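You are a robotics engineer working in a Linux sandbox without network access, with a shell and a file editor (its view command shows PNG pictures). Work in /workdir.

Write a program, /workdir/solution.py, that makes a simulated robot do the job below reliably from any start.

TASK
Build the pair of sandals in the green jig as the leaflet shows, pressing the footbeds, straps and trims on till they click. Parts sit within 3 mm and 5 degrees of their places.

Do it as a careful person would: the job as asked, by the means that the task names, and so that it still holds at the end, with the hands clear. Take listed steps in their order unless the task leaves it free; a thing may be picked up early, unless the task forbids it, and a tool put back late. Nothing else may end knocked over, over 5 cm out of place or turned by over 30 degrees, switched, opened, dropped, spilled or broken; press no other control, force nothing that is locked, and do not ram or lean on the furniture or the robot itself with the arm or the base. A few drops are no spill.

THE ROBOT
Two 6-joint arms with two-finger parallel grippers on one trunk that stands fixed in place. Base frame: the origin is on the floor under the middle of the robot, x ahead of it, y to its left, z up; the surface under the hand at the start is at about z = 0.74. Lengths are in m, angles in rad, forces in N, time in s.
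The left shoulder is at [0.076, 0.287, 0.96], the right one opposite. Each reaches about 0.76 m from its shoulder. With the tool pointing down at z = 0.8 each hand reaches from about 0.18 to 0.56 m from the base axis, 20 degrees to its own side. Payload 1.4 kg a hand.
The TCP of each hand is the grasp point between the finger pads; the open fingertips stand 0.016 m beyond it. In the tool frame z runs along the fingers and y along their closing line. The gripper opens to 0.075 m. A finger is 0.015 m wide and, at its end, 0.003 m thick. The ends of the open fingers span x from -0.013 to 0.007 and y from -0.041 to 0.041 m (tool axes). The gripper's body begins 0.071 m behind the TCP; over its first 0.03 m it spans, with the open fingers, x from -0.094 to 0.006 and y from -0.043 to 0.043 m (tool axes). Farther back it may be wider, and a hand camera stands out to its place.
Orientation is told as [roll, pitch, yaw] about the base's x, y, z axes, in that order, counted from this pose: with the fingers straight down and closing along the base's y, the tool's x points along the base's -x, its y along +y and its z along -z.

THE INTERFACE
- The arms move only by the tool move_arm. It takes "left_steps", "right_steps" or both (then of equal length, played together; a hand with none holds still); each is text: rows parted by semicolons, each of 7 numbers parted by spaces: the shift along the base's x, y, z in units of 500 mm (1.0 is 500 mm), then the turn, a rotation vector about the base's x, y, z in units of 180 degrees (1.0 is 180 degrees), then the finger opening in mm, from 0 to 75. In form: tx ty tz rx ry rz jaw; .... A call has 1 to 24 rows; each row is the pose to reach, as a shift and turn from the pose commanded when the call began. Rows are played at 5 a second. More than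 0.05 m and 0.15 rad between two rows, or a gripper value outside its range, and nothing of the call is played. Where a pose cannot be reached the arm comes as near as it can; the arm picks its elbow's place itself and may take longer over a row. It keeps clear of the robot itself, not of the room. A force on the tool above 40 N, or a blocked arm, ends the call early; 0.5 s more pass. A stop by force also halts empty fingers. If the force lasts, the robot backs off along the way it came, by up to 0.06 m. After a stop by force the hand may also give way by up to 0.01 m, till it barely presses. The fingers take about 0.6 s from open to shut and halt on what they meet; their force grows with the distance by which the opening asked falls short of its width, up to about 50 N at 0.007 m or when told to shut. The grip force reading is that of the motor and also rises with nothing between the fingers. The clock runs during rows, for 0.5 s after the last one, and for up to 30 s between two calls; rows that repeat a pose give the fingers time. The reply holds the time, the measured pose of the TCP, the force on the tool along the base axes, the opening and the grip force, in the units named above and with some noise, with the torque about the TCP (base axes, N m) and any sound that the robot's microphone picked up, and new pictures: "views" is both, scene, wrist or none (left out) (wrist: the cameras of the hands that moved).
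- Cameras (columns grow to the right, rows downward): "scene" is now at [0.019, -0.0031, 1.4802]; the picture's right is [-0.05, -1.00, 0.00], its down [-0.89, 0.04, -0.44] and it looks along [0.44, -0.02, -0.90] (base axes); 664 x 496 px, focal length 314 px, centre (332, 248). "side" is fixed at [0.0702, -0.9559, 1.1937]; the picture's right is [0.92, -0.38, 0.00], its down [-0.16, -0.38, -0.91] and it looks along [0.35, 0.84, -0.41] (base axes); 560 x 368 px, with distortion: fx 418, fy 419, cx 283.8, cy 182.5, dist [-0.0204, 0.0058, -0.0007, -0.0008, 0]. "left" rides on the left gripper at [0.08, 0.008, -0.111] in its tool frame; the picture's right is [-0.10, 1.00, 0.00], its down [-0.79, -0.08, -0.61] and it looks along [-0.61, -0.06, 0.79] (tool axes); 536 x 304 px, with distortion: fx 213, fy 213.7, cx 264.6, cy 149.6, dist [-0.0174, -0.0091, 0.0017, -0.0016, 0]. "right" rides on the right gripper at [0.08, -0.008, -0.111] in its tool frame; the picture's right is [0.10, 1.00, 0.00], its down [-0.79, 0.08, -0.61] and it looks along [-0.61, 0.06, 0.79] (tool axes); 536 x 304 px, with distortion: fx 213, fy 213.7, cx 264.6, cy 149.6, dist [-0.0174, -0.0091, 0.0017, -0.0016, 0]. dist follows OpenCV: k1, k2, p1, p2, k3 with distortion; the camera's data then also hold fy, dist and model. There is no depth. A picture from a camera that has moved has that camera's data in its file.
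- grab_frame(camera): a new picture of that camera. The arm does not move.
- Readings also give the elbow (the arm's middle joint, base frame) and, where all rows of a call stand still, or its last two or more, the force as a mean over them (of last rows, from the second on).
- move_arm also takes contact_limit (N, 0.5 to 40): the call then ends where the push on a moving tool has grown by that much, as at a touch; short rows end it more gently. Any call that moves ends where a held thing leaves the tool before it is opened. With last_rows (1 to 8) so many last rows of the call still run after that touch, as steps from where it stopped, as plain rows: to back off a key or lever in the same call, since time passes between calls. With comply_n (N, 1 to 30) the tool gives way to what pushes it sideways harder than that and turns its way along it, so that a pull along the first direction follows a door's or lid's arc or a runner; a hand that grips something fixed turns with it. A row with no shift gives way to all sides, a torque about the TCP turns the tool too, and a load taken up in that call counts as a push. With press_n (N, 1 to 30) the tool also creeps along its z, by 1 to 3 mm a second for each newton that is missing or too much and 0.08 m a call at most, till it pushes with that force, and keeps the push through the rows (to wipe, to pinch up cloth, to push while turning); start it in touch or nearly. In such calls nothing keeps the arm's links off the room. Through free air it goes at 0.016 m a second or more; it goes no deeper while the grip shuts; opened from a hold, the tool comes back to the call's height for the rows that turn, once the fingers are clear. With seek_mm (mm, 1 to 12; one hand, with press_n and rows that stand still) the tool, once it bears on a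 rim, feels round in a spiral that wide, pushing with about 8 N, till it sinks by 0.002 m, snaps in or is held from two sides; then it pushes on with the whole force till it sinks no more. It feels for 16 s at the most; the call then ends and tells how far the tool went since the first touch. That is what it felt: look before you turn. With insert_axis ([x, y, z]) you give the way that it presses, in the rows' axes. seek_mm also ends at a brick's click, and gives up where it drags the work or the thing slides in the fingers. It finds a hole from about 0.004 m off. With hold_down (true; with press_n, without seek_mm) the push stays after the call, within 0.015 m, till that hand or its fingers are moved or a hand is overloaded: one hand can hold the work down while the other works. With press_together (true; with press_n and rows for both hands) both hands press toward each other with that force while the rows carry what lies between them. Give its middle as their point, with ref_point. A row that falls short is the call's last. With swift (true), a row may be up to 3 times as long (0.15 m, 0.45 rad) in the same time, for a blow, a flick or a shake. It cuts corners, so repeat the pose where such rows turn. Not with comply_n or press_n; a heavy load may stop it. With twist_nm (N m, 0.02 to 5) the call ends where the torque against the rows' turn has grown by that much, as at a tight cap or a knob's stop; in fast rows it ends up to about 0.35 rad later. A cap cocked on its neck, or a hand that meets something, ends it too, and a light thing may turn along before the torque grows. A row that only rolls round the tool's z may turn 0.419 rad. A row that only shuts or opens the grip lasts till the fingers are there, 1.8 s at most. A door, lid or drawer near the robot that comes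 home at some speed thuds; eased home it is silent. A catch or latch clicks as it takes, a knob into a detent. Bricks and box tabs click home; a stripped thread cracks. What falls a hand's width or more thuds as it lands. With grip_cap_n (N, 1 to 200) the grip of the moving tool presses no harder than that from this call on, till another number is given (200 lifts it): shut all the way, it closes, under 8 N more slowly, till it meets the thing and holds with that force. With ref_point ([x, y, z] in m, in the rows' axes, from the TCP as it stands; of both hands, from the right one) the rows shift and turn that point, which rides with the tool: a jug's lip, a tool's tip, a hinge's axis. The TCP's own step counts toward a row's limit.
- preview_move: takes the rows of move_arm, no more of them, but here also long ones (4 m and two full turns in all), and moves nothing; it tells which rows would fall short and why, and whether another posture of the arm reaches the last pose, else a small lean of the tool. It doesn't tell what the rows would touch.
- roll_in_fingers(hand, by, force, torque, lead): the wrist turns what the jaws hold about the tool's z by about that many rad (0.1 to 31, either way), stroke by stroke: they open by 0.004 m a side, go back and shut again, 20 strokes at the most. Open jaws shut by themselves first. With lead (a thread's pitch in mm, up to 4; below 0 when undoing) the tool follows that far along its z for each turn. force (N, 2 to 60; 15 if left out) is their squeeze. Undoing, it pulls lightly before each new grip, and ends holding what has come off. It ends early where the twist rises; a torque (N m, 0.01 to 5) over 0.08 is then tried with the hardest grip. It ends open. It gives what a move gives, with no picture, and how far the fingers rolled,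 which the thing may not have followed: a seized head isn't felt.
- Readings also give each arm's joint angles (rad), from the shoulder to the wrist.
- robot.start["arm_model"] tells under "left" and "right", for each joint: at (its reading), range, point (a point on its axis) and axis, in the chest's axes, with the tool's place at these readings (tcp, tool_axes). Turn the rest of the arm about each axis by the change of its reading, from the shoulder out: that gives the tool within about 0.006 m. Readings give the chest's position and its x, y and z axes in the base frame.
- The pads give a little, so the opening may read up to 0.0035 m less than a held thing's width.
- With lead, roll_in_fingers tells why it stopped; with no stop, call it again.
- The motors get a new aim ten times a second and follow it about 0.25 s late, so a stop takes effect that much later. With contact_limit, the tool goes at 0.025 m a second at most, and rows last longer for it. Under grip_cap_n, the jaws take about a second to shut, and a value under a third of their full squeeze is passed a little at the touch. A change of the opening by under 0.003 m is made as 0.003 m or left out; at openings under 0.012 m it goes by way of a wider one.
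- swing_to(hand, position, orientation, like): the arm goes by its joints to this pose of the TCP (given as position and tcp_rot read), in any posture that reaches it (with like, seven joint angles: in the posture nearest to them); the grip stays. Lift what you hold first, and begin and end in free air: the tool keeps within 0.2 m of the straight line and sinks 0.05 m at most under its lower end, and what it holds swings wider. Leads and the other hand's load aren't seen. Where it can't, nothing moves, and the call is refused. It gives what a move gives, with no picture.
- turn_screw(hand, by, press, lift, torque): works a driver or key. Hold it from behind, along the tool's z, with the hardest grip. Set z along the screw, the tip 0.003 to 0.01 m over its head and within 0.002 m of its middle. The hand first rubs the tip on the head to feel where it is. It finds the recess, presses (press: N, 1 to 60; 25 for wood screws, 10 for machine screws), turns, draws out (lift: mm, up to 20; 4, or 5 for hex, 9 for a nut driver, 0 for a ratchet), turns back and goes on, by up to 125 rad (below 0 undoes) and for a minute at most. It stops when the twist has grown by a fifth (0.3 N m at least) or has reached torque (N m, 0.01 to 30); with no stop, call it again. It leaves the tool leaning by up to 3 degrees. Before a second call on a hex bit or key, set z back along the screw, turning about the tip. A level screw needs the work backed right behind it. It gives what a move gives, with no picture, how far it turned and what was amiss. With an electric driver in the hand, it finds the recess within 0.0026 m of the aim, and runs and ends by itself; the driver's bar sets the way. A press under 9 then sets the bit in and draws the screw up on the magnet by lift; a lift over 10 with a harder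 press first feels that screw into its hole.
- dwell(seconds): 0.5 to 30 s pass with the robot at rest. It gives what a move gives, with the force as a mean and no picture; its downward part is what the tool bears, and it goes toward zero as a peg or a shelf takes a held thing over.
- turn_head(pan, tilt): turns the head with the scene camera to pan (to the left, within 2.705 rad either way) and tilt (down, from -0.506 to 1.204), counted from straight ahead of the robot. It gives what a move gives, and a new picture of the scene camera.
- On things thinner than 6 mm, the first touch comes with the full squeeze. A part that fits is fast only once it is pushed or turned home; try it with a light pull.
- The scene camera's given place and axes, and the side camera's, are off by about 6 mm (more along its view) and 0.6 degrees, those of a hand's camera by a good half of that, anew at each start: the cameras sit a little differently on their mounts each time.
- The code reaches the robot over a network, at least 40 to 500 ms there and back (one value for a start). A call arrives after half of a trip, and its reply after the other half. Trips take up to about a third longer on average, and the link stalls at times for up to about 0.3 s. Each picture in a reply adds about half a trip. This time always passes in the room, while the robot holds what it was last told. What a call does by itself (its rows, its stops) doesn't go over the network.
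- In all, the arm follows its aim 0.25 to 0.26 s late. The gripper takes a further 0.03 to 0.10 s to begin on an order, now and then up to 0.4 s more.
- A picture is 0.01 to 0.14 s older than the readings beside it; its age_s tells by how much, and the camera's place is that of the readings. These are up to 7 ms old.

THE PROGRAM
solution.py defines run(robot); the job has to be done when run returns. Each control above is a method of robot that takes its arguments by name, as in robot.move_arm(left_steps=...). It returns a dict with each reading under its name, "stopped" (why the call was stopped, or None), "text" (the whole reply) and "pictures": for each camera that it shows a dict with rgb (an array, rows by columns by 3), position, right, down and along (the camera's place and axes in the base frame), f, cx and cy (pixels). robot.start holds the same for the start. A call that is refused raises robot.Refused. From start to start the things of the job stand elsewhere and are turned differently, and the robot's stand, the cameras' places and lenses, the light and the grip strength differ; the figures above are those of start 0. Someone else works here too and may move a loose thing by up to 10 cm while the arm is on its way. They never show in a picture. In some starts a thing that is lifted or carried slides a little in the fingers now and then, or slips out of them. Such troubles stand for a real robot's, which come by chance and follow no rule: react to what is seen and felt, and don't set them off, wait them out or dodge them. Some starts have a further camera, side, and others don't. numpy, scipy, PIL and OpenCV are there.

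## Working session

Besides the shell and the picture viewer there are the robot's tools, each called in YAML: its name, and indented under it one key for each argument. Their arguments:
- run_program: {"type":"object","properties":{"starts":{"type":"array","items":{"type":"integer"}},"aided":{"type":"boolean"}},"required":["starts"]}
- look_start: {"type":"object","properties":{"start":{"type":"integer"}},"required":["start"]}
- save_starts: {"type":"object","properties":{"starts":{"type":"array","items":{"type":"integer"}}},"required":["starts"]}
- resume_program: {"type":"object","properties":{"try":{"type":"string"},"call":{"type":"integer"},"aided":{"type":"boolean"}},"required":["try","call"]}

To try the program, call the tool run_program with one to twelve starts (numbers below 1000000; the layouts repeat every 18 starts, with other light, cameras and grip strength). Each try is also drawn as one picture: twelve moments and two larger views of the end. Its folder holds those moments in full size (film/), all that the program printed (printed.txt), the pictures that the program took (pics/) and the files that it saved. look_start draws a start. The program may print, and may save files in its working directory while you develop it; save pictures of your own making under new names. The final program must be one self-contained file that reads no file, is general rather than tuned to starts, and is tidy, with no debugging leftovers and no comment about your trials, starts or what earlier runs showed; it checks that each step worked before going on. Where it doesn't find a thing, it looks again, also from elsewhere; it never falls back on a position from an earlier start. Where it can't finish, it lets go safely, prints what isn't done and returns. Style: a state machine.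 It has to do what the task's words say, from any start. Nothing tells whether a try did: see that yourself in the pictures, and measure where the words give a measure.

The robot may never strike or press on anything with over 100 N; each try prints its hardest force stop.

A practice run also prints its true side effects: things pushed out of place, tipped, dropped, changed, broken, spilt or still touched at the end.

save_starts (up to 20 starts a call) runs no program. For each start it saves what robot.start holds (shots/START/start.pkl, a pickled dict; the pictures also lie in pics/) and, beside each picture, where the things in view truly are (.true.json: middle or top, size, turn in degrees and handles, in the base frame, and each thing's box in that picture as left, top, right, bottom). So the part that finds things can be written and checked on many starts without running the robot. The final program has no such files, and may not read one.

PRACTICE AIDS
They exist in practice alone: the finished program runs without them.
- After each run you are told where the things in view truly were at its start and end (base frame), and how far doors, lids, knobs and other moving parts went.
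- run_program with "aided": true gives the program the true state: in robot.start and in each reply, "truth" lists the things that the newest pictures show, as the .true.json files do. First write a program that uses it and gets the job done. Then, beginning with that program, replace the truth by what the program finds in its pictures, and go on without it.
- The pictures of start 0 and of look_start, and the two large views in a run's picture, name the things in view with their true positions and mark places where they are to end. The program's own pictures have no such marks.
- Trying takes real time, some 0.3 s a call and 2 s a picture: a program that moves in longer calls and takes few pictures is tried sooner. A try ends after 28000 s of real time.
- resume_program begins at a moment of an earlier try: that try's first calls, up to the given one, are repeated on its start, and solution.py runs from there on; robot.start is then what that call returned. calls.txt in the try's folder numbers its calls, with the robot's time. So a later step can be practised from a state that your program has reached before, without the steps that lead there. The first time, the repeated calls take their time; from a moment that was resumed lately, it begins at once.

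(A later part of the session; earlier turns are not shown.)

```bash
cd /workdir && wc -l src/*.py && cat src/k_states.py
```

```text
    92 src/a_geometry.py
    71 src/b_kinematics.py
   113 src/c_mesh.py
   157 src/d_parts.py
   279 src/e_vision.py
   228 src/f_finder.py
   303 src/g_arm.py
   195 src/h_space.py
   150 src/h_stray.py
   351 src/i_plan.py
   289 src/j_world.py
   553 src/k_states.py
  2781 total


# ---------------------------------------------------------------- the job

ENTRIES = {"outsole": 5, "cork": 26, "footbed": 6} | dict.fromkeys(STRAPS, TAB) | dict.fromkeys(TRIMS, POST)
SNAPPING = KINDS[2:]
LEANING, PUSHES = 6, (11, 16, 22, 28, 34)


class Assembly:
    """The state machine. Each state is a method that acts, checks, and returns the next state."""

    PATIENCE = 16

    def __init__(self, robot):
        self.rig = Rig(robot)
        self.pilot, self.arms = Pilot(self.rig), self.rig.arms
        self.place = self.spots = self.unseen = None
        self.arm = self.part = self.side = self.pick = self.step = None
        self.early, self.taboos, self.aim = False, [], np.zeros(2)
        self.setbacks = self.looks = self.pushes = self.snaps = 0

    def run(self):
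        state = self.survey
        while state:
            try:
                state = state()
            except (Trouble, self.rig.robot.Refused, ValueError, IndexError, cv2.error) as trouble:
                print(f"Setback: {trouble}")
                self.setbacks += 1
                state = None if state == self.finish else self.finish if self.weary else self.recover
        self.report()

    @property
    def weary(self):
        """Whether too much has gone wrong since the last part was built in."""
        return self.setbacks > self.PATIENCE

    @property
    def hold(self):
        return self.pilot.hold

    @property
    def goal(self):
        return self.place.place_of(self.part.kind, self.side)

    @property
    def snapped(self):
        return self.rig.snaps > self.snaps

    @property
    def seated(self):
        miss = misfit(self.part.kind, self.goal, self.part.pose)
        return norm(miss[:2]) < (5 if self.part.kind == "cork" else 2.5) * MM and miss[2] < 4 * MM and norm(miss[3:5]) < 4 * DEG

    def space(self, without, finished=False):
        """The room for the hands as it is, or as it will be once the straps stand on the sandals."""
        return Space(self.arms, self.place.terrain(without, (*SOLE_HEIGHTS, *STRAPS) if finished else None), self.taboos)

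    def planner(self, grasps=None):
        part = self.part
        held = [self.hold.grasp._replace(tool=invert(self.hold.relative), cost=np.inf)] if self.hold else []
        space = self.space([part], self.early and part.kind in TRIMS)
        rescues = space.rescues(part) if part.stray and not self.hold else []
        return Planner(space, self.place.bench, part, self.goal, grasps or grasps_of(*part.identity) + rescues + held)

    def travel(self, arm, tool):
        """Moves one hand far; the other one makes room unless it holds the part."""
        self.pilot.terrain = self.place.terrain()
        if not (self.hold and self.hold.arm is not arm):
            self.pilot.park(self.arms[-arm.side])
        self.pilot.travel(arm, tool)

    def venture(self, arm, tool, height=HOVER):
        """Travels to above a pose; should the step fail there, the next plan prefers another pose."""
        self.taboos.append((arm.side, tool))
        self.travel(arm, hovering(tool, height))

    # -- getting to know the bench

    def survey(self):
        for arm in self.arms.values():
            arm.find_fingers(self.rig.look(arm))
            self.pilot.park(arm)
        for pan, tilt in ((0.0, 1.0), (0.1, 0.9), (-0.1, 1.1)):
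            picture = Picture(self.rig.call("turn_head", pan=pan, tilt=tilt)["pictures"]["scene"])
            jig = find_jig(picture)
            if jig is not None:
                self.place = Workplace(self.arms, picture, jig)
                self.place.observe(picture, tiles(picture))
                return self.calibrate
        raise Trouble("the jig is not to be seen")

    def calibrate(self):
        """Each hand looks at the jig from the postures that tell the most about its arm's errors."""
        calibration = self.place.calibration
        for arm in self.arms.values():
            for view in range(10):
                done = sum(sighting[0] is arm for sighting in calibration.sightings)
                if done == 6:
                    break
                self.pilot.terrain = self.place.terrain()
                marks = apply(self.place.jig, level(circle(0.11, corners=16), 0))
                tools, shown = self.pilot.outlooks(arm, marks, 0.02 if done else 0.045)
                best = np.argsort(-shown.sum(1))[:40 if done else 1]
                self.travel(arm, max(tools[best], key=lambda tool: calibration.gain(arm, arm.rough_joints(tool))))
                self.place.locate(arm, self.rig.look(arm))
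            else:
                raise Trouble(f"the {arm.name} camera does not find the jig")
        self.place.loose = []
        self.place.map_bench(self.overview())
        self.widen_search()
        return self.search

    def overview(self):
        """Parks the arms, and looks over the whole bench with the head."""
        for arm in self.arms.values():
            self.pilot.park(arm)
        picture = Picture(self.rig.robot.grab_frame(camera="scene")["pictures"]["scene"])
        doubt = reframe(invert(self.place.jig) @ picture.pose) @ spread((5, 5, 8), 0.5)
        found = hunt(picture, self.place.work(), self.place.jig, doubt, 0.6, tries=10)
        if found.support > 0.4:
            picture.pose = self.place.jig @ invert(found.pose) @ picture.pose
        self.place.observe(picture, tiles(picture))
        self.place.rummage(picture)
        return picture

    def widen_search(self):
        """Weighs each spot of the bench by how likely an unseen part lies there."""
        self.spots = Terrain.grid()[64:320:8, 100:620:8].reshape(-1, 3)
        x, y = apply(invert(self.place.jig), self.spots)[:, :2].T
        self.unseen = np.where((abs(y) < 0.62) & (x > -0.27) & (x < 0.3), np.where(x < -0.03, 1, 0.2), 0)
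        self.unseen[(abs(x) < 0.13) & (abs(y) < 0.12)] = 0
        self.unseen *= np.where(abs(y) < 0.45, 1, 0.3)
        for point in self.place.lost.values():
            self.unseen += 300 * np.exp(-(norm((self.spots - point)[:, :2]) / 0.11) ** 2)
        self.looks = 0

    def search(self):
        """Looks with the hands' cameras where nothing has been seen closely, till all parts are known."""
        if not self.place.missing() or self.looks >= 12:
            return self.choose
        self.looks += 1
        if self.place.lost and self.looks == 3:
            self.overview()
            return self.search
        self.pilot.terrain = self.place.terrain()
        options = []
        for arm in self.arms.values():
            tools, shown = self.pilot.outlooks(arm, self.spots, 0.03)
            gains = shown @ self.unseen * (1 if arm.side in self.pilot.parked else 1.5)
            options.append((gains.max(), arm, tools[gains.argmax()], shown[gains.argmax()]))
        _, arm, tool, shown = max(options, key=lambda option: option[0])
        arm.jaw = WIDEST
        self.travel(arm, tool)
        picture = self.rig.scan(arm)
        self.place.observe(picture, tiles(picture), self.place.missing())
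        self.place.rummage(picture)
        self.unseen[shown] *= np.where(self.unseen[shown] > 2, 0.3, 0.1)
        return self.search

    # -- fetching a part

    def choose(self):
        """Takes the next step of the leaflet, with the part and the sandal that are easiest."""
        kinds = [kind for kind in KINDS if any(kind not in built for built in self.place.built.values())]
        if not kinds or self.weary:
            return self.finish
        for self.part, self.side, self.early, way in self.options(kinds[0]):
            self.pick = way(self.planner())
            if self.pick:
                self.arm = self.pick.arm
                return self.approach
        for part in self.place.loose:
            if part.stray:
                self.lose(part)
        self.place.lost = dict.fromkeys(self.place.missing(), self.place.jig[:3, 3]) | self.place.lost
        self.overview()
        self.widen_search()
        self.setbacks += 1
        raise Trouble(f"no {kinds[0]} is found within reach")

    def options(self, kind):
        """What may be done next, the most pressing first: part, sandal, whether it is too early, and the way to plan."""
        due = [(part, side) for part in self.place.loose if part.kind == kind or {part.kind, kind} <= set(TRIMS)
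               for side in self.place.sides_for(part)]
        due.sort(key=lambda option: (not option[0].stray, KINDS.index(option[0].kind), option[0] is not self.part,
                                     option[1] != getattr(self.arm, "side", 1)))
        others = [part for part in self.place.loose if all(part is not option[0] for option in due)]
        later = self.space(self.place.loose, finished=True)
        yield from self.clearings(part for part in others if self.place.on_jig(part.centre) or part.kind in TRIMS
                                  and not np.isfinite(later.takings(part.pose, grasps_of(*part.identity))).any())
        for stray in sorted({part.stray for part, _ in due}, reverse=True):
            chosen = [(part, side) for part, side in due if part.stray == stray]
            yield from ((part, side, False, Planner.best_pick) for part, side in chosen)
            yield from ((part, side, False, Planner.best_drag) for part, side in chosen
                        if stray or kind in ("cork", "footbed", *TRIMS))
            self.setbacks += 1
            yield from self.clearings(other for other in self.place.loose if any(other.crowds(part) for part, _ in chosen))

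    def clearings(self, parts):
        """Options that only move parts to a better spot: out of the way, or from where the straps would shut them in."""
        for part in parts:
            yield part, self.place.sides_for(part)[0], True, lambda plan: plan.early_pick(self.space([plan.part]))

    def approach(self):
        """Hovers over the part, and makes sure that it lies there as thought."""
        arm, expected, grasp = self.arm, self.part, self.pick.grasp
        arm.jaw = grasp.opening
        self.venture(arm, expected.pose @ grasp.tool)
        picture = self.rig.scan(arm)
        self.place.observe(picture, expected.centre[None, :2])
        found = [part for part in self.place.loose if part.identity == expected.identity and part.overlaps(expected)]
        if not found:
            self.lose(expected)
            self.place.observe(picture, tiles(picture), [expected.identity])
            self.place.rummage(picture)
            raise Trouble(f"the {expected.kind} is not where it was seen")
        self.part = found[0]
        change = misfit(expected.kind, expected.pose, self.part.pose)
        if norm(change[:3]) > 0.008 or norm(change[3:]) > 6 * DEG:
            self.taboos.pop()
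            self.setbacks += 0.3
            return self.choose
        self.part.pose = expected.pose @ from_vector(change)
        if self.seated and self.pushes < 2 and not self.early:
            self.pushes += 1
            return self.verify
        small = self.part.kind in TRIMS and not self.part.stray
        return self.drag if any(self.pick.slide) else self.take_trim if small else self.take

    def lose(self, part, placement=None):
        """Notes that a part is no longer known, and where it was last."""
        self.place.forget(part)
        if part.stray and part.distant:
            self.place.mirages.append(part)
        self.place.lost[part.identity] = apply(part.pose if placement is None else placement, part.shape.middle)
        self.pilot.hold = None
        self.widen_search()

    def drag(self):
        """Draws a part nearer, or off what it leans on, with the fingertips on its top."""
        arm, tool = self.arm, self.part.pose @ self.pick.grasp.tool
        self.rig.steer(arm, hovering(tool, 6 * MM), 3 * MM, 3 * MM)
        self.rig.stroke(arm, tool, np.linspace(np.zeros(3), self.pick.slide, 20), LEANING)
        way = offset(tool, arm.tool)
        self.rig.glide(arm, hovering(arm.tool), 0.015)
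        self.part.pose = shift(*way[:2]) @ self.part.pose
        self.lose(self.part)
        self.setbacks += 1
        return self.search

    def take(self):
        arm, part, grasp = self.arm, self.part, self.pick.grasp
        self.rig.steer(arm, hovering(part.pose @ grasp.tool, 0.018), across=2 * MM, upright=4 * MM)
        lying = self.find_lying(part.pose, (2, 2, 1), (0.5, 0.5, 2))
        self.seize(shift(z=-1 * MM * (part.kind in TRIMS)) @ lying, 0.006)
        return self.lift

    def take_trim(self):
        """A trim's distance from the camera is best known while it still lies on the bench."""
        arm, part, grasp = self.arm, self.part, self.pick.grasp
        self.rig.steer(arm, hovering(part.pose @ grasp.tool, 0.014), across=2 * MM, upright=4 * MM)
        lying = self.find_lying(part.pose, (3, 3, 0.1), (0.1, 0.1, 3))
        self.seize(lying, 0.004)
        squared = part.kind == "buckle" and not grasp.fitting_cost
        yaw = heading(arm.tool @ invert(grasp.tool) if squared else lying)
        gripped = shift(*self.hold.pose[:2, 3], TABLE) @ turn(z=yaw)
        lying = self.find_lying(gripped, (1.5, 1.5, 0.1), (0.1, 0.1, 0.5 if squared else 2))
        self.hold.taken = self.hold.relative = invert(arm.tool) @ lying
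        return self.lift

    def find_lying(self, placement, shifts, turns):
        """The part's pose, as the hand sees it from close by; only a trim can hide behind the fingers."""
        found = fit([self.rig.look(self.arm)], [(self.part.shape, SAME)], placement, upright_spread(placement, shifts, turns),
                    self.arm.fingers + self.place.around(self.part), shaded=True)
        if found.support < 0.4 and self.part.kind not in TRIMS:
            raise self.retreat(f"the {self.part.kind} is no longer there")
        return found.pose if found.support > CLEAR[self.part.kind] else placement

    def seize(self, placement, pace):
        """Grips the part where it lies; it is left there if the fingers do not come to stand as they should."""
        arm, grasp = self.arm, self.pick.grasp
        if not self.rig.lower(arm, placement @ grasp.tool, pace):
            raise self.retreat(f"something is in the way of the {arm.name} hand")
        self.close(arm, grasp, placement)
        if not self.hold.firm:
            raise self.retreat(f"the {arm.name} hand has missed the {self.part.kind}")

    def retreat(self, reason):
        """Leaves the part, which has to be found anew."""
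        self.lose(self.part)
        self.let_go(self.arm, self.pick.grasp.opening)
        return Trouble(reason)

    def close(self, arm, grasp, placement):
        """Shuts the fingers on the part, gently at first, as they draw it to their middle; once more if they stick."""
        relative = invert(arm.tool) @ placement
        self.place.forget(self.part)
        self.pilot.hold = Hold(arm, self.part, grasp, shift(y=-(relative @ grasp.tool)[1, 3]) @ relative)
        for stages in (((grasp.width + 4 * MM, 10), (0, 10), (0, 200)), ((grasp.loosened, 200), (0, 200))):
            for opening, force in stages:
                try:
                    self.rig.grip(arm, opening, force)
                except Trouble:
                    self.rig.take_stock(arm)
            if self.hold.firm:
                break

    def lift(self):
        """Lifts the part; one that lies partly under the robot's stand is drawn out on the way."""
        hold = self.hold
        half, full = hovering(hold.arm.tool, HOVER / 2), hovering(hold.arm.tool)
        x, y, _ = apply(half @ hold.relative, hold.shape.points).T
        out = shift(max(STAND[1, 0] + 0.015 - x[abs(y) < STAND[1, 1] + 0.015].min(initial=1), 0))
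        self.rig.glide(hold.arm, [half, out @ half, out @ full], 0.015)
        return self.inspect

    def inspect(self):
        """Finds how the part sits in the fingers, and plans the way on from there."""
        hold = self.hold
        if not hold.firm or not hold.find(self.rig.look(hold.arm)):
            self.put_aside()
            raise Trouble(f"the {hold.kind} is not held as it should be")
        self.step = self.planner().next_step(hold.arm.side, self.early or hold.spent)
        if self.step is None:
            self.put_aside()
            raise Trouble(f"there is no way to go on with the {hold.kind}")
        self.pushes, self.snaps = 0, self.rig.snaps
        return {"fit": self.bring, "rest": self.rest, "pass": self.hand_over}[self.step.action]

    def put_aside(self):
        """Sets whatever is between the fingers down on a bare spot, and lets go."""
        arm, hold = self.hold.arm, self.hold
        tool = self.planner().last_resort(arm, hold.pose) if arm.opening > 0.6 * MM else None
        if tool is not None:
            self.travel(arm, hovering(tool))
            self.rig.glide(arm, tool, 0.01, free=False)
        self.lose(self.part, hold.pose)
        self.let_go(arm, hold.grasp.opening)

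    def let_go(self, arm, opening):
        self.rig.grip(arm, opening)
        self.pilot.hold = None
        self.rig.glide(arm, hovering(arm.tool), 0.01)

    # -- changing the grasp

    def rest(self):
        hold, spot = self.hold, self.step.pose
        self.venture(hold.arm, spot @ invert(hold.relative))
        hold.find(self.rig.look(hold.arm))
        self.rig.glide(hold.arm, hovering(spot @ invert(hold.relative), 0.01))
        self.rig.glide(hold.arm, shift(z=-3 * MM) @ spot @ invert(hold.relative), 0.005, free=False)
        self.let_go(hold.arm, hold.grasp.opening)
        self.part = Part(*self.part.identity, spot, self.part.score, 2 * MM, stray=hold.spent and hold.kind in TRIMS)
        self.setbacks += hold.spent
        self.place.loose.append(self.part)
        return self.choose

    def hand_over(self):
        hold, grasp = self.hold, self.step.grasp
        giver, taker = hold.arm, self.arms[-hold.arm.side]
        self.venture(giver, self.step.pose @ invert(hold.relative), 0)
        hold.find(self.rig.look(giver))
        taker.jaw = grasp.opening
        self.venture(taker, hold.pose @ grasp.tool @ shift(z=-HOVER), 0)
        offered = [(hold.shape, SAME), *fingers(invert(hold.relative), giver.opening)]
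        seen = hunt(self.rig.look(taker), offered, hold.pose, spread(4, 2), 0.6, taker.fingers, 10)
        if seen.support < 0.3:
            raise Trouble(f"the {taker.name} hand does not see the {self.part.kind} in the other one")
        self.rig.steer(taker, seen.pose @ grasp.tool @ shift(z=-0.025), 2 * MM, 3 * MM)
        seen = fit([self.rig.look(taker)], offered, seen.pose, spread(1.5, 1), taker.fingers, shaded=True)
        self.rig.steer(taker, seen.pose @ grasp.tool, 1.5 * MM, 1.5 * MM, pace=0.008)
        self.close(taker, grasp, seen.pose)
        self.arm = taker
        if not self.hold.firm:
            self.pilot.hold = hold
            self.rig.grip(taker, grasp.opening)
            self.rig.glide(taker, taker.tool @ shift(z=-HOVER), 0.01)
            raise Trouble(f"the {taker.name} hand has missed the {self.part.kind}")
        self.rig.grip(giver, hold.grasp.opening)
        self.rig.glide(giver, giver.tool @ shift(z=-HOVER), 0.012)
        self.pilot.park(giver)
        return self.inspect

    # -- building it in

    @property
    def target(self):
        """The part's place, turned as the plan has it."""
        return min(self.goal @ symmetries(self.part.kind), key=lambda place: abs(place - self.step.pose)[:3, :3].sum())

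    def over(self, height):
        """The tool's pose that holds the part this many mm over the point aimed at."""
        return self.target @ shift(*self.aim, height * MM) @ invert(self.hold.relative)

    def measure(self):
        """Finds hand, sandal and held part in one picture; returns how the part stands to its place."""
        hold = self.hold
        picture = self.rig.look(hold.arm)
        self.place.locate(hold.arm, picture, [(hold.shape, hold.relative)])
        if self.place.built[self.side]:
            self.place.find_sandal(picture, self.side, [hold.body, *hold.arm.fingers])
        hold.find(picture, self.place.work(self.place.jig))
        return invert(self.target) @ hold.pose

    def bring(self):
        arm, entry = self.hold.arm, ENTRIES[self.part.kind]
        self.aim = self.hold.best_aim()
        self.venture(arm, self.over(0), (entry + 35) * MM)
        self.rig.steer(arm, self.over(entry + 14), 3 * MM, 4 * MM)
        self.measure()
        return self.align

    def align(self):
        hold, entry = self.hold, ENTRIES[self.part.kind]
        self.rig.steer(hold.arm, self.over(entry + 7), 1.5 * MM, 2.5 * MM)
        self.measure()
        if hold.spent or not hold.firm:
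            self.rig.glide(hold.arm, self.over(entry + 35))
            raise Trouble(f"the {hold.kind} does not go into its place in this grasp")
        self.rig.steer(hold.arm, self.over(entry + 3), 0.8 * MM, 2 * MM)
        return self.insert

    def insert(self):
        """Lets the part straight down; where it stands on a rim, a light push may still slip it in."""
        hold, entry = self.hold, ENTRIES[self.part.kind]
        self.rig.glide(hold.arm, self.over(min(entry - 6, 0.6 * entry)), 0.002, free=False)
        if (invert(self.target) @ hold.pose)[2, 3] > (entry - 4) * MM:
            self.rig.bear_down(hold.arm, self.over(0), 4)
        if not self.entered():
            return self.withdraw
        if hold.kind in SNAPPING:
            return self.press
        self.rig.glide(hold.arm, self.over(-4), 0.004, free=False)
        return self.release

    def entered(self):
        """Whether the held part has gone in, with all of its underside."""
        if self.snapped:
            return True
        standing, points = self.measure(), self.hold.shape.points
        highest = apply(standing, points[points[:, 2] < 0.5 * MM])[:, 2].max()
        entry = ENTRIES[self.part.kind]
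        return norm(standing[:2, 3]) < 5 * MM and highest < max(0.75 * entry, entry - 4) * MM

    def withdraw(self):
        hold = self.hold
        hold.missed(invert(self.target) @ hold.arm.tool)
        self.rig.glide(hold.arm, self.over(ENTRIES[hold.kind] + 10), 0.005, free=False)
        self.aim = hold.best_aim()
        return self.align

    def push_home(self, arm, tool):
        """Pushes in short strokes, harder each time, till the part snaps in, the hand slips or the arm can do no more."""
        try:
            self.rig.bear_down(arm, tool, LEANING)
            start = arm.tool
            for force in PUSHES:
                if not self.snapped and norm(offset(start, arm.tool)[:3]) < 6 * MM:
                    self.rig.bear_down(arm, tool, force, LEANING)
            self.rig.bear_down(arm, tool, 1)
        except Trouble:
            self.rig.take_stock(arm)

    def press(self):
        self.push_home(self.hold.arm, self.over(0))
        return self.release if self.snapped or self.part.kind not in TRIMS and self.entered() else self.withdraw

    def release(self):
        hold = self.hold
        self.part = Part(*self.part.identity, hold.pose, 1, 1 * MM, stray=True)
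        self.place.loose.append(self.part)
        self.let_go(hold.arm, hold.grasp.loosened)
        return self.verify

    def find_in_place(self):
        """Finds the part that has been let go on its sandal; returns whether it did."""
        arm, part = self.arm, self.part
        picture = self.rig.look(arm)
        self.place.locate(arm, picture, [(part.shape, invert(arm.tool) @ self.goal)])
        found = hunt(picture, [(part.shape, SAME)], self.goal, spread(2, 2), 0.7,
                     arm.fingers + self.place.work(self.place.jig), 8, shaded=True)
        part.pose = found.pose
        return found.support > CLEAR[part.kind]

    def verify(self):
        """Looks whether the part sits in its place; one that has not snapped in is pushed again."""
        part, seen = self.part, self.find_in_place()
        if not self.snapped and not (seen and self.seated):
            if not seen:
                self.lose(part, self.goal)
            raise Trouble(f"the {part.kind} does not sit in its place")
        if part.kind in SNAPPING and not self.snapped:
            return self.push
        if part.kind == "outsole":
            play = misfit(part.kind, self.goal, part.pose) * (1, 1, 0, 0, 0, 1)
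            self.place.outsoles[self.side] = self.place.outsoles[self.side] @ from_vector(play)
        self.place.forget(part)
        self.place.built[self.side].append(part.kind)
        self.place.lost = {identity: point for identity, point in self.place.lost.items() if identity in self.place.missing()}
        self.setbacks, self.taboos, self.snaps = 0, [], self.rig.snaps
        return self.search

    def push(self):
        """Pushes a part home with the fingertips, in the posture in which an arm is strongest."""
        pick = self.planner(touches_of(*self.part.identity)).best_push()
        self.pushes += 1
        if not pick or self.pushes > 2:
            raise Trouble(f"the {self.part.kind} has not snapped in")
        self.arm = arm = pick.arm
        arm.jaw = pick.grasp.opening
        self.venture(arm, self.goal @ pick.grasp.tool)
        self.rig.steer(arm, shift(z=0.018) @ self.goal @ pick.grasp.tool, 2 * MM, 3 * MM)
        tool = (self.part.pose if self.find_in_place() else self.goal) @ pick.grasp.tool
        self.rig.steer(arm, shift(z=5 * MM) @ tool, 0.8 * MM, 2.5 * MM)
        self.rig.glide(arm, shift(z=-5 * MM) @ tool, 0.003, free=False)
        self.push_home(arm, tool)
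        self.let_go(arm, arm.jaw)
        return self.verify

    # -- trouble, and the end

    def recover(self):
        for arm in self.arms.values():
            if arm.adrift:
                self.rig.take_stock(arm)
                self.rig.glide(arm, shift(z=0.03) @ arm.tool, 0.01, free=False)
        if self.place is None:
            return self.survey
        if self.unseen is None:
            return self.calibrate
        if self.part in self.place.loose and self.part.stray and self.part.distant:
            self.lose(self.part)
        return self.inspect if self.hold else self.search

    def finish(self):
        if self.hold:
            self.put_aside()
        if self.place:
            self.pilot.terrain = self.place.terrain()
        for arm in self.arms.values():
            self.pilot.park(arm)

    def report(self):
        left = [f"{NAMES[side]} {kind}" for kind in KINDS for side in SIDES
                if not self.place or kind not in self.place.built[side]]
        print("Not built in: " + ", ".join(left) if left else "Both sandals are built.")


def run(robot):
    Assembly(robot).run()
```

```bash
cd /workdir && cat src/j_world.py
```

```text
# ---------------------------------------------------------------- what is known of the bench

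STOCK = {(kind, side): 1 for kind in SOLE_HEIGHTS for side in SIDES} | {(kind, 1): 2 for kind in (*STRAPS, *TRIMS)}
# The share of a part's edges that a picture must bear out: to trust a pose, and to tell the part from bare bench.
CLEAR = dict.fromkeys(KINDS, 0.5) | dict.fromkeys(TRIMS, 0.35)
PRESENT = dict.fromkeys(SOLE_HEIGHTS, 0.43) | dict.fromkeys(STRAPS, 0.5) | dict.fromkeys(TRIMS, 0.58)


class Hold:
    """A part in a hand, with its pose in the tool's frame as it was taken and as it was last seen."""

    def __init__(self, arm, part, grasp, relative):
        self.arm, self.kind, self.shape, self.grasp = arm, part.kind, part.shape, grasp
        self.taken = self.relative = relative
        self.slid, self.misses = part.stray, []

    @property
    def pose(self):
        return self.arm.tool @ self.relative

    @property
    def body(self):
        return self.shape, self.pose

    @property
    def sight(self):
        """The direction from the part to the hand's camera, in the part's frame."""
        way = (invert(self.taken) @ self.arm.mount)[:3, 3]
        return way / norm(way)

    @property
    def firm(self):
        width = self.grasp.width
        return max(width - 8 * MM, 0.6 * MM) < self.arm.opening < min(width + 6 * MM, 2.2 * width)

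    @property
    def spent(self):
        """Whether the part had better be set down and taken anew."""
        return len(self.misses) >= 6 or self.slid and self.kind in TRIMS

    def best_aim(self):
        """Where the part most likely goes in, given where it has not; its distance from the camera is least sure."""
        points = np.moveaxis(np.mgrid[-24:25, -24:25], 0, -1) * 0.25 * MM
        doubt = (0.8 ** 2 * np.eye(2) + 1.6 ** 2 * np.outer(self.sight[:2], self.sight[:2])) * MM ** 2
        chance = np.exp(-(points @ np.linalg.inv(doubt) * points).sum(-1) / 2)
        for tool in self.misses:
            chance *= 1 - 0.85 * np.exp(-(norm(points - (tool @ self.relative)[:2, 3]) / (1.3 * MM)) ** 4)
        return points.reshape(-1, 2)[ndimage.gaussian_filter(chance, 3).argmax()]

    def missed(self, tool):
        """Notes the tool's pose, told from the part's place; a trim that stands on its post shows its distance."""
        self.misses.append(tool)
        too_high = (tool @ self.relative)[2, 3] - POST * MM
        if self.kind in TRIMS and abs(too_high) < 3 * MM:
            step = np.clip(too_high / self.sight[2] / (0.5 + len(self.misses)), -3 * MM, 3 * MM)
            self.taken = self.relative = self.relative @ shift(*-step * self.sight)

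    def find(self, picture, others=()):
        """Finds the part between the fingers; a trim is too small to show its tilt, and tells its distance only slowly."""
        bodies, others, frame = [(self.shape, SAME)], self.arm.fingers + list(others), self.arm.tool @ self.taken
        doubt = wide = reframe(invert(self.taken)) @ spread((2, 0.7, 2), (1.5, 4, 2))
        if self.kind in TRIMS:
            doubt = spread(1.5, 0.3)
            doubt[:3] -= (0.85 if self.misses else 0.1) * np.outer(self.sight, self.sight) @ doubt[:3]
        found = fit([picture], bodies, frame, doubt, others, shaded=True)
        if found.support < (0.55 if self.kind in TRIMS else 0.65):
            other = hunt(picture, bodies, frame, 3 * wide, 0.7, others, 12, shaded=True)
            if other.support > found.support + 0.15:
                found, self.taken, self.slid = other, invert(self.arm.tool) @ other.pose, True
        if found.support > CLEAR[self.kind]:
            self.relative = invert(self.arm.tool) @ found.pose
            self.taken = self.relative if self.kind in TRIMS else self.taken
        return found.support > CLEAR[self.kind]


class Workplace:
    """The jig, the loose parts, where lost ones were last, sightings that came to nothing, and what is built in."""

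    def __init__(self, arms, picture, jig):
        self.calibration = Calibration(list(arms.values()), jig)
        self.loose, self.lost, self.mirages, self.built = [], {}, [], {side: [] for side in SIDES}
        self.outsoles = {side: shift(y=side * SANDAL_SPACING * MM) for side in SIDES}
        self.map_bench(picture)

    def map_bench(self, picture):
        self.bench = Bench(picture)
        self.bench.explain(JIG, self.jig)

    @property
    def jig(self):
        return self.calibration.jig

    def place_of(self, kind, side):
        return self.jig @ self.outsoles[side] @ seat(kind)

    def sandal(self, side, kinds=None):
        """The parts of a sandal, in the frame of its outsole."""
        return [(shape_of(kind, side), seat(kind)) for kind in kinds or self.built[side]]

    def work(self, frame=SAME, kinds=None, sides=SIDES):
        """The jig with what is built on it."""
        return [(JIG, frame)] + [(shape, frame @ self.outsoles[side] @ placement)
                                 for side in sides for shape, placement in self.sandal(side, kinds)]

    def terrain(self, without=(), kinds=None):
        loose = [part.body for part in self.loose if part not in without]
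        return Terrain(self.bench.ground, self.work(self.jig, kinds) + loose)

    def on_jig(self, points, margin=0.0):
        return (abs(apply(invert(self.jig), points)[..., :2]) < np.add((0.135, 0.125), margin)).all(-1).any()

    def around(self, part):
        """All that is known to stand on the bench, but for one part."""
        return self.work(self.jig) + [other.body for other in self.loose if other is not part]

    def forget(self, part):
        self.loose = [other for other in self.loose if other is not part]

    def due(self, kind, side):
        """How many such parts are still to be built in."""
        return sum(kind not in self.built[one] for one in ([side] if kind in SOLE_HEIGHTS else SIDES))

    def sides_for(self, part):
        """The sandals that a part may go to; of two like parts, the one more to the left goes to the left."""
        sides = [side for side in ([part.side] if part.kind in SOLE_HEIGHTS else SIDES) if part.kind not in self.built[side]]
        twins = [other for other in self.loose if other.identity == part.identity and other is not part]
        divide = self.jig[1, 3] if self.on_jig(part.centre) else twins[0].centre[1] if twins else None
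        return sides if divide is None or len(sides) < 2 else [1 if part.centre[1] > divide else -1]

    def missing(self):
        return [identity for identity in STOCK
                if sum(part.identity == identity for part in self.loose) < self.due(*identity)]

    def review_stray(self, picture, part):
        backdrop = Backdrop(picture, self.around(part), self.bench)
        if backdrop.shown(part) < 0.45:
            return part
        again = backdrop.examine(part)
        if again and again.support > 0.75 and part.kind not in TRIMS:
            return again
        found = filter(None, [again, backdrop.find(part.identity, flatten(backdrop.eye, part.centre), 0.04)])
        return max(found, key=lambda part: part.score, default=part if backdrop.novelty(part) > 0.5 else None)

    def review(self, picture, part):
        """A known part as a picture shows it: found again, gone (None), or unchanged where it can't tell."""
        eye, stray = picture.pose[:3, 3], part.stray or self.on_jig(part.points, -12 * MM)
        nearer = [other.body for other in self.loose if norm(other.centre - eye) < norm(part.centre - eye)]
        view = picture if stray else picture.without(nearer + self.work(self.jig)[1:])
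        shown = view.shows(part.points).mean()
        if shown < 0.4 or view.grain(part.centre) > max(1.1 * part.grain, 1.3 * MM):
            return part
        if stray:
            return self.review_stray(picture, part)
        again = examine(view, part, 5)
        if again.score > -0.06 or again.support > 0.7:
            return again
        edges = fit([view], [(part.shape, SAME)], part.pose, upright_spread(part.pose, (4, 4, 0.1), (0.1, 0.1, 4)),
                    count=200, shaded=True)
        if edges.support > PRESENT[part.kind] and not again.distant:
            return Part(*part.identity, edges.pose, 0, again.grain)
        return part if again.score > -0.15 or again.support > 0.55 or shown < 0.6 and edges.support > 0.3 else None

    def observe(self, picture, centres, wanted=None):
        """Checks the known loose parts, and looks for others around these points."""
        before, due = self.loose, [identity for identity in STOCK if self.due(*identity)]
        known = list(filter(None, [self.review(picture, part) for part in before]))
        found = [part for part in find_parts(picture, wanted or due, centres) if not self.on_jig(part.centre)]
        strays = [part for part in known if part.stray and not any(map(part.agrees, found))]
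        found = [part for part in found if not any(map(part.overlaps, strays))]
        for part in found:
            part.stray = part.kind in TRIMS and part.identity in self.lost and not any(map(part.overlaps, before))
        unsure = [part for part in known if part.stray or part in before
                  and any(part.identity == new.identity and part.overlaps(new) and new.grain < 1.3 * part.grain for new in found)]
        merged = strays + distinct([part for part in found + known if part not in unsure])
        self.loose = [part for identity in due
                      for part in [part for part in merged if part.identity == identity][:self.due(*identity)]]
        for part in self.loose:
            self.bench.explain(*part.body)

    def rummage(self, picture):
        """Looks for lost parts, on whatever and in whatever way they may have come to lie."""
        for identity in self.missing():
            if identity in self.lost:
                part = Backdrop(picture, self.around(None), self.bench).find(identity, self.lost[identity])
                if part and not (part.distant and any(map(part.overlaps, self.mirages))):
                    self.loose.append(part)

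    def locate(self, arm, picture, others=()):
        """Sets a hand's pose right by how its camera sees the jig; returns whether it did."""
        calibration, arm.local = self.calibration, SAME
        picture.pose = arm.tool @ arm.mount
        before = arm.fingers + [(shape, arm.tool @ relative) for shape, relative in others]
        if sum(sighting[0] is arm for sighting in calibration.sightings) < 2:
            found = hunt(picture, self.work(), self.jig, calibration.doubt(arm) * 1.5, 0.7, before)
        else:
            found = fit([picture], self.work(), self.jig, calibration.doubt(arm) * 3, before, count=700)
        if found.support < 0.5 or found.length < 100:
            return False
        seen = invert(arm.tool) @ found.pose
        calibration.add(arm, picture, found)
        arm.local = self.jig @ invert(seen) @ invert(arm.tool)
        picture.pose = arm.tool @ arm.mount
        return True

    def find_sandal(self, picture, side, others):
        """Follows the little play that a sandal has between the jig's pins."""
        found = fit([picture], self.sandal(side), self.jig @ self.outsoles[side], spread((1.2, 0.6, 0.01), (0.01, 0.01, 0.4)),
                    self.work(self.jig, sides=[-side]) + others, count=500)
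        if found.support > 0.5:
            self.outsoles[side] = invert(self.jig) @ found.pose


class Pilot:
    """Takes the hands through free space."""

    def __init__(self, rig):
        self.rig, self.terrain, self.hold = rig, Terrain(Terrain.BARE, []), None
        self.random = np.random.default_rng(0)
        self.parked = set()

    def shortfall(self, arm, postures):
        """By how much each posture lacks a wide berth."""
        balls, lacks = arm.balls(postures), [0.015 - berth(arm.side, postures, arm.jaw or arm.opening)]
        other = self.rig.arms[-arm.side]
        near = other.balls(other.joints)
        if self.hold:
            load = carry(self.hold.relative, skin(self.hold.shape, 20 * MM))
            if self.hold.arm is arm:
                load = carry(arm.base @ chain(arm.side, postures + arm.errors[0])[0], load)
                balls = np.concatenate([balls, load], -2)
                lacks.append(0.015 - stand_gap(load, 0.06))
            else:
                near = np.vstack([near, carry(other.tool, load)])
        if other.side in self.parked:
            near = near[:10]
        return np.maximum(np.max([*lacks, 0.025 - gaps(balls, near), -self.terrain.clearance(balls, 0.014, 0.025)], 0), 0)

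    def best_path(self, arm, paths):
        paths = np.array(paths)
        paths[:, 1:-1] = np.clip(paths[:, 1:-1], np.maximum(LOWEST + 0.05, (-9, -9, STRAIGHT_ELBOW + 0.45, -9, -9, -9)),
                                 HIGHEST - 0.05)
        costs = []
        for path in paths:
            lengths = norm(np.diff(path, axis=0) * (1, 1, 1, 0.5, 0.5, 0.3))
            postures = np.vstack([np.linspace(a, b, int(length / 0.04) + 2) for a, b, length in zip(path, path[1:], lengths)])
            lack = self.shortfall(arm, postures)
            costs.append((lengths.sum() + 100 * lack.max() + 10 * lack.sum(), lack.max() - max(lack[0], lack[-1])))
        best = np.argmin(np.array(costs)[:, 0])
        return paths[best], costs[best][1]

    def travel(self, arm, tool):
        arm.local = SAME
        ends, goal = np.array([arm.tool, tool]), arm.joints_for(tool)
        paths = []
        for rise, least in itertools.product((0, 0.03, 0.07, 0.12, 0.18), (0, 0.25)):
            raised = ends.copy()
            raised[:, 0, 3] = np.where(abs(ends[:, 1, 3]) < STAND[1, 1], np.maximum(ends[:, 0, 3], least), ends[:, 0, 3])
            raised[:, 2, 3] = np.maximum(ends[:, 2, 3], ends[:, 2, 3].min() + rise)
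            first, last = map(arm.joints_for, raised)
            paths.append(np.array([arm.joints, first, (first + last) / 2, last, goal]))
        path, lack = self.best_path(arm, paths)
        for width in (0.4, 0.25, 0.15):
            if lack > 2 * MM:
                detours = self.random.normal(size=(40, 5, 6)) * width * np.array([0, 0.25, 1, 0.25, 0])[:, None]
                path, lack = self.best_path(arm, [path, *paths, *(path + detours)])
        self.parked.discard(arm.side)
        self.rig.sweep(arm, [arm.aim_for(posture) for posture in path[1:]])
        self.rig.arrive(arm)

    def park(self, arm):
        if arm.side not in self.parked:
            self.travel(arm, PARKED[arm.side])
            self.parked.add(arm.side)

    def outlooks(self, arm, points, spare, count=1500):
        """Free poses of a hand over the bench, and which of the points its camera has close in view from each."""
        low, high = (-1.2, 0.18, 0.86, -1.8, -0.45, -0.35), (1.2, 0.5, 1.05, 1.8, 0.8, 0.35)
        tools = np.array([shift(*LINKS[0, :2] * (1, arm.side)) @ turn(z=azimuth) @ shift(radius, 0, height) @ turn(z=yaw)
                          @ turn(roll, -tilt) @ DOWNWARD
                          for azimuth, radius, height, yaw, tilt, roll in self.random.uniform(low, high, (count, 6))])
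        tools = tools[Space(self.rig.arms, self.terrain).cost(arm, tools, WIDEST, spare=spare) < 2.5]
        view, shown = copy.copy(arm.view), []
        for tool in tools:
            view.pose = tool @ arm.mount
            eye = view.pose[:3, 3]
            shown.append(view.shows(points, 12) & (norm(points - eye) < 0.36) & ~behind_stand(eye, points - (0.015, 0, 0)))
        return tools, np.array(shown).reshape(len(tools), len(points))
```

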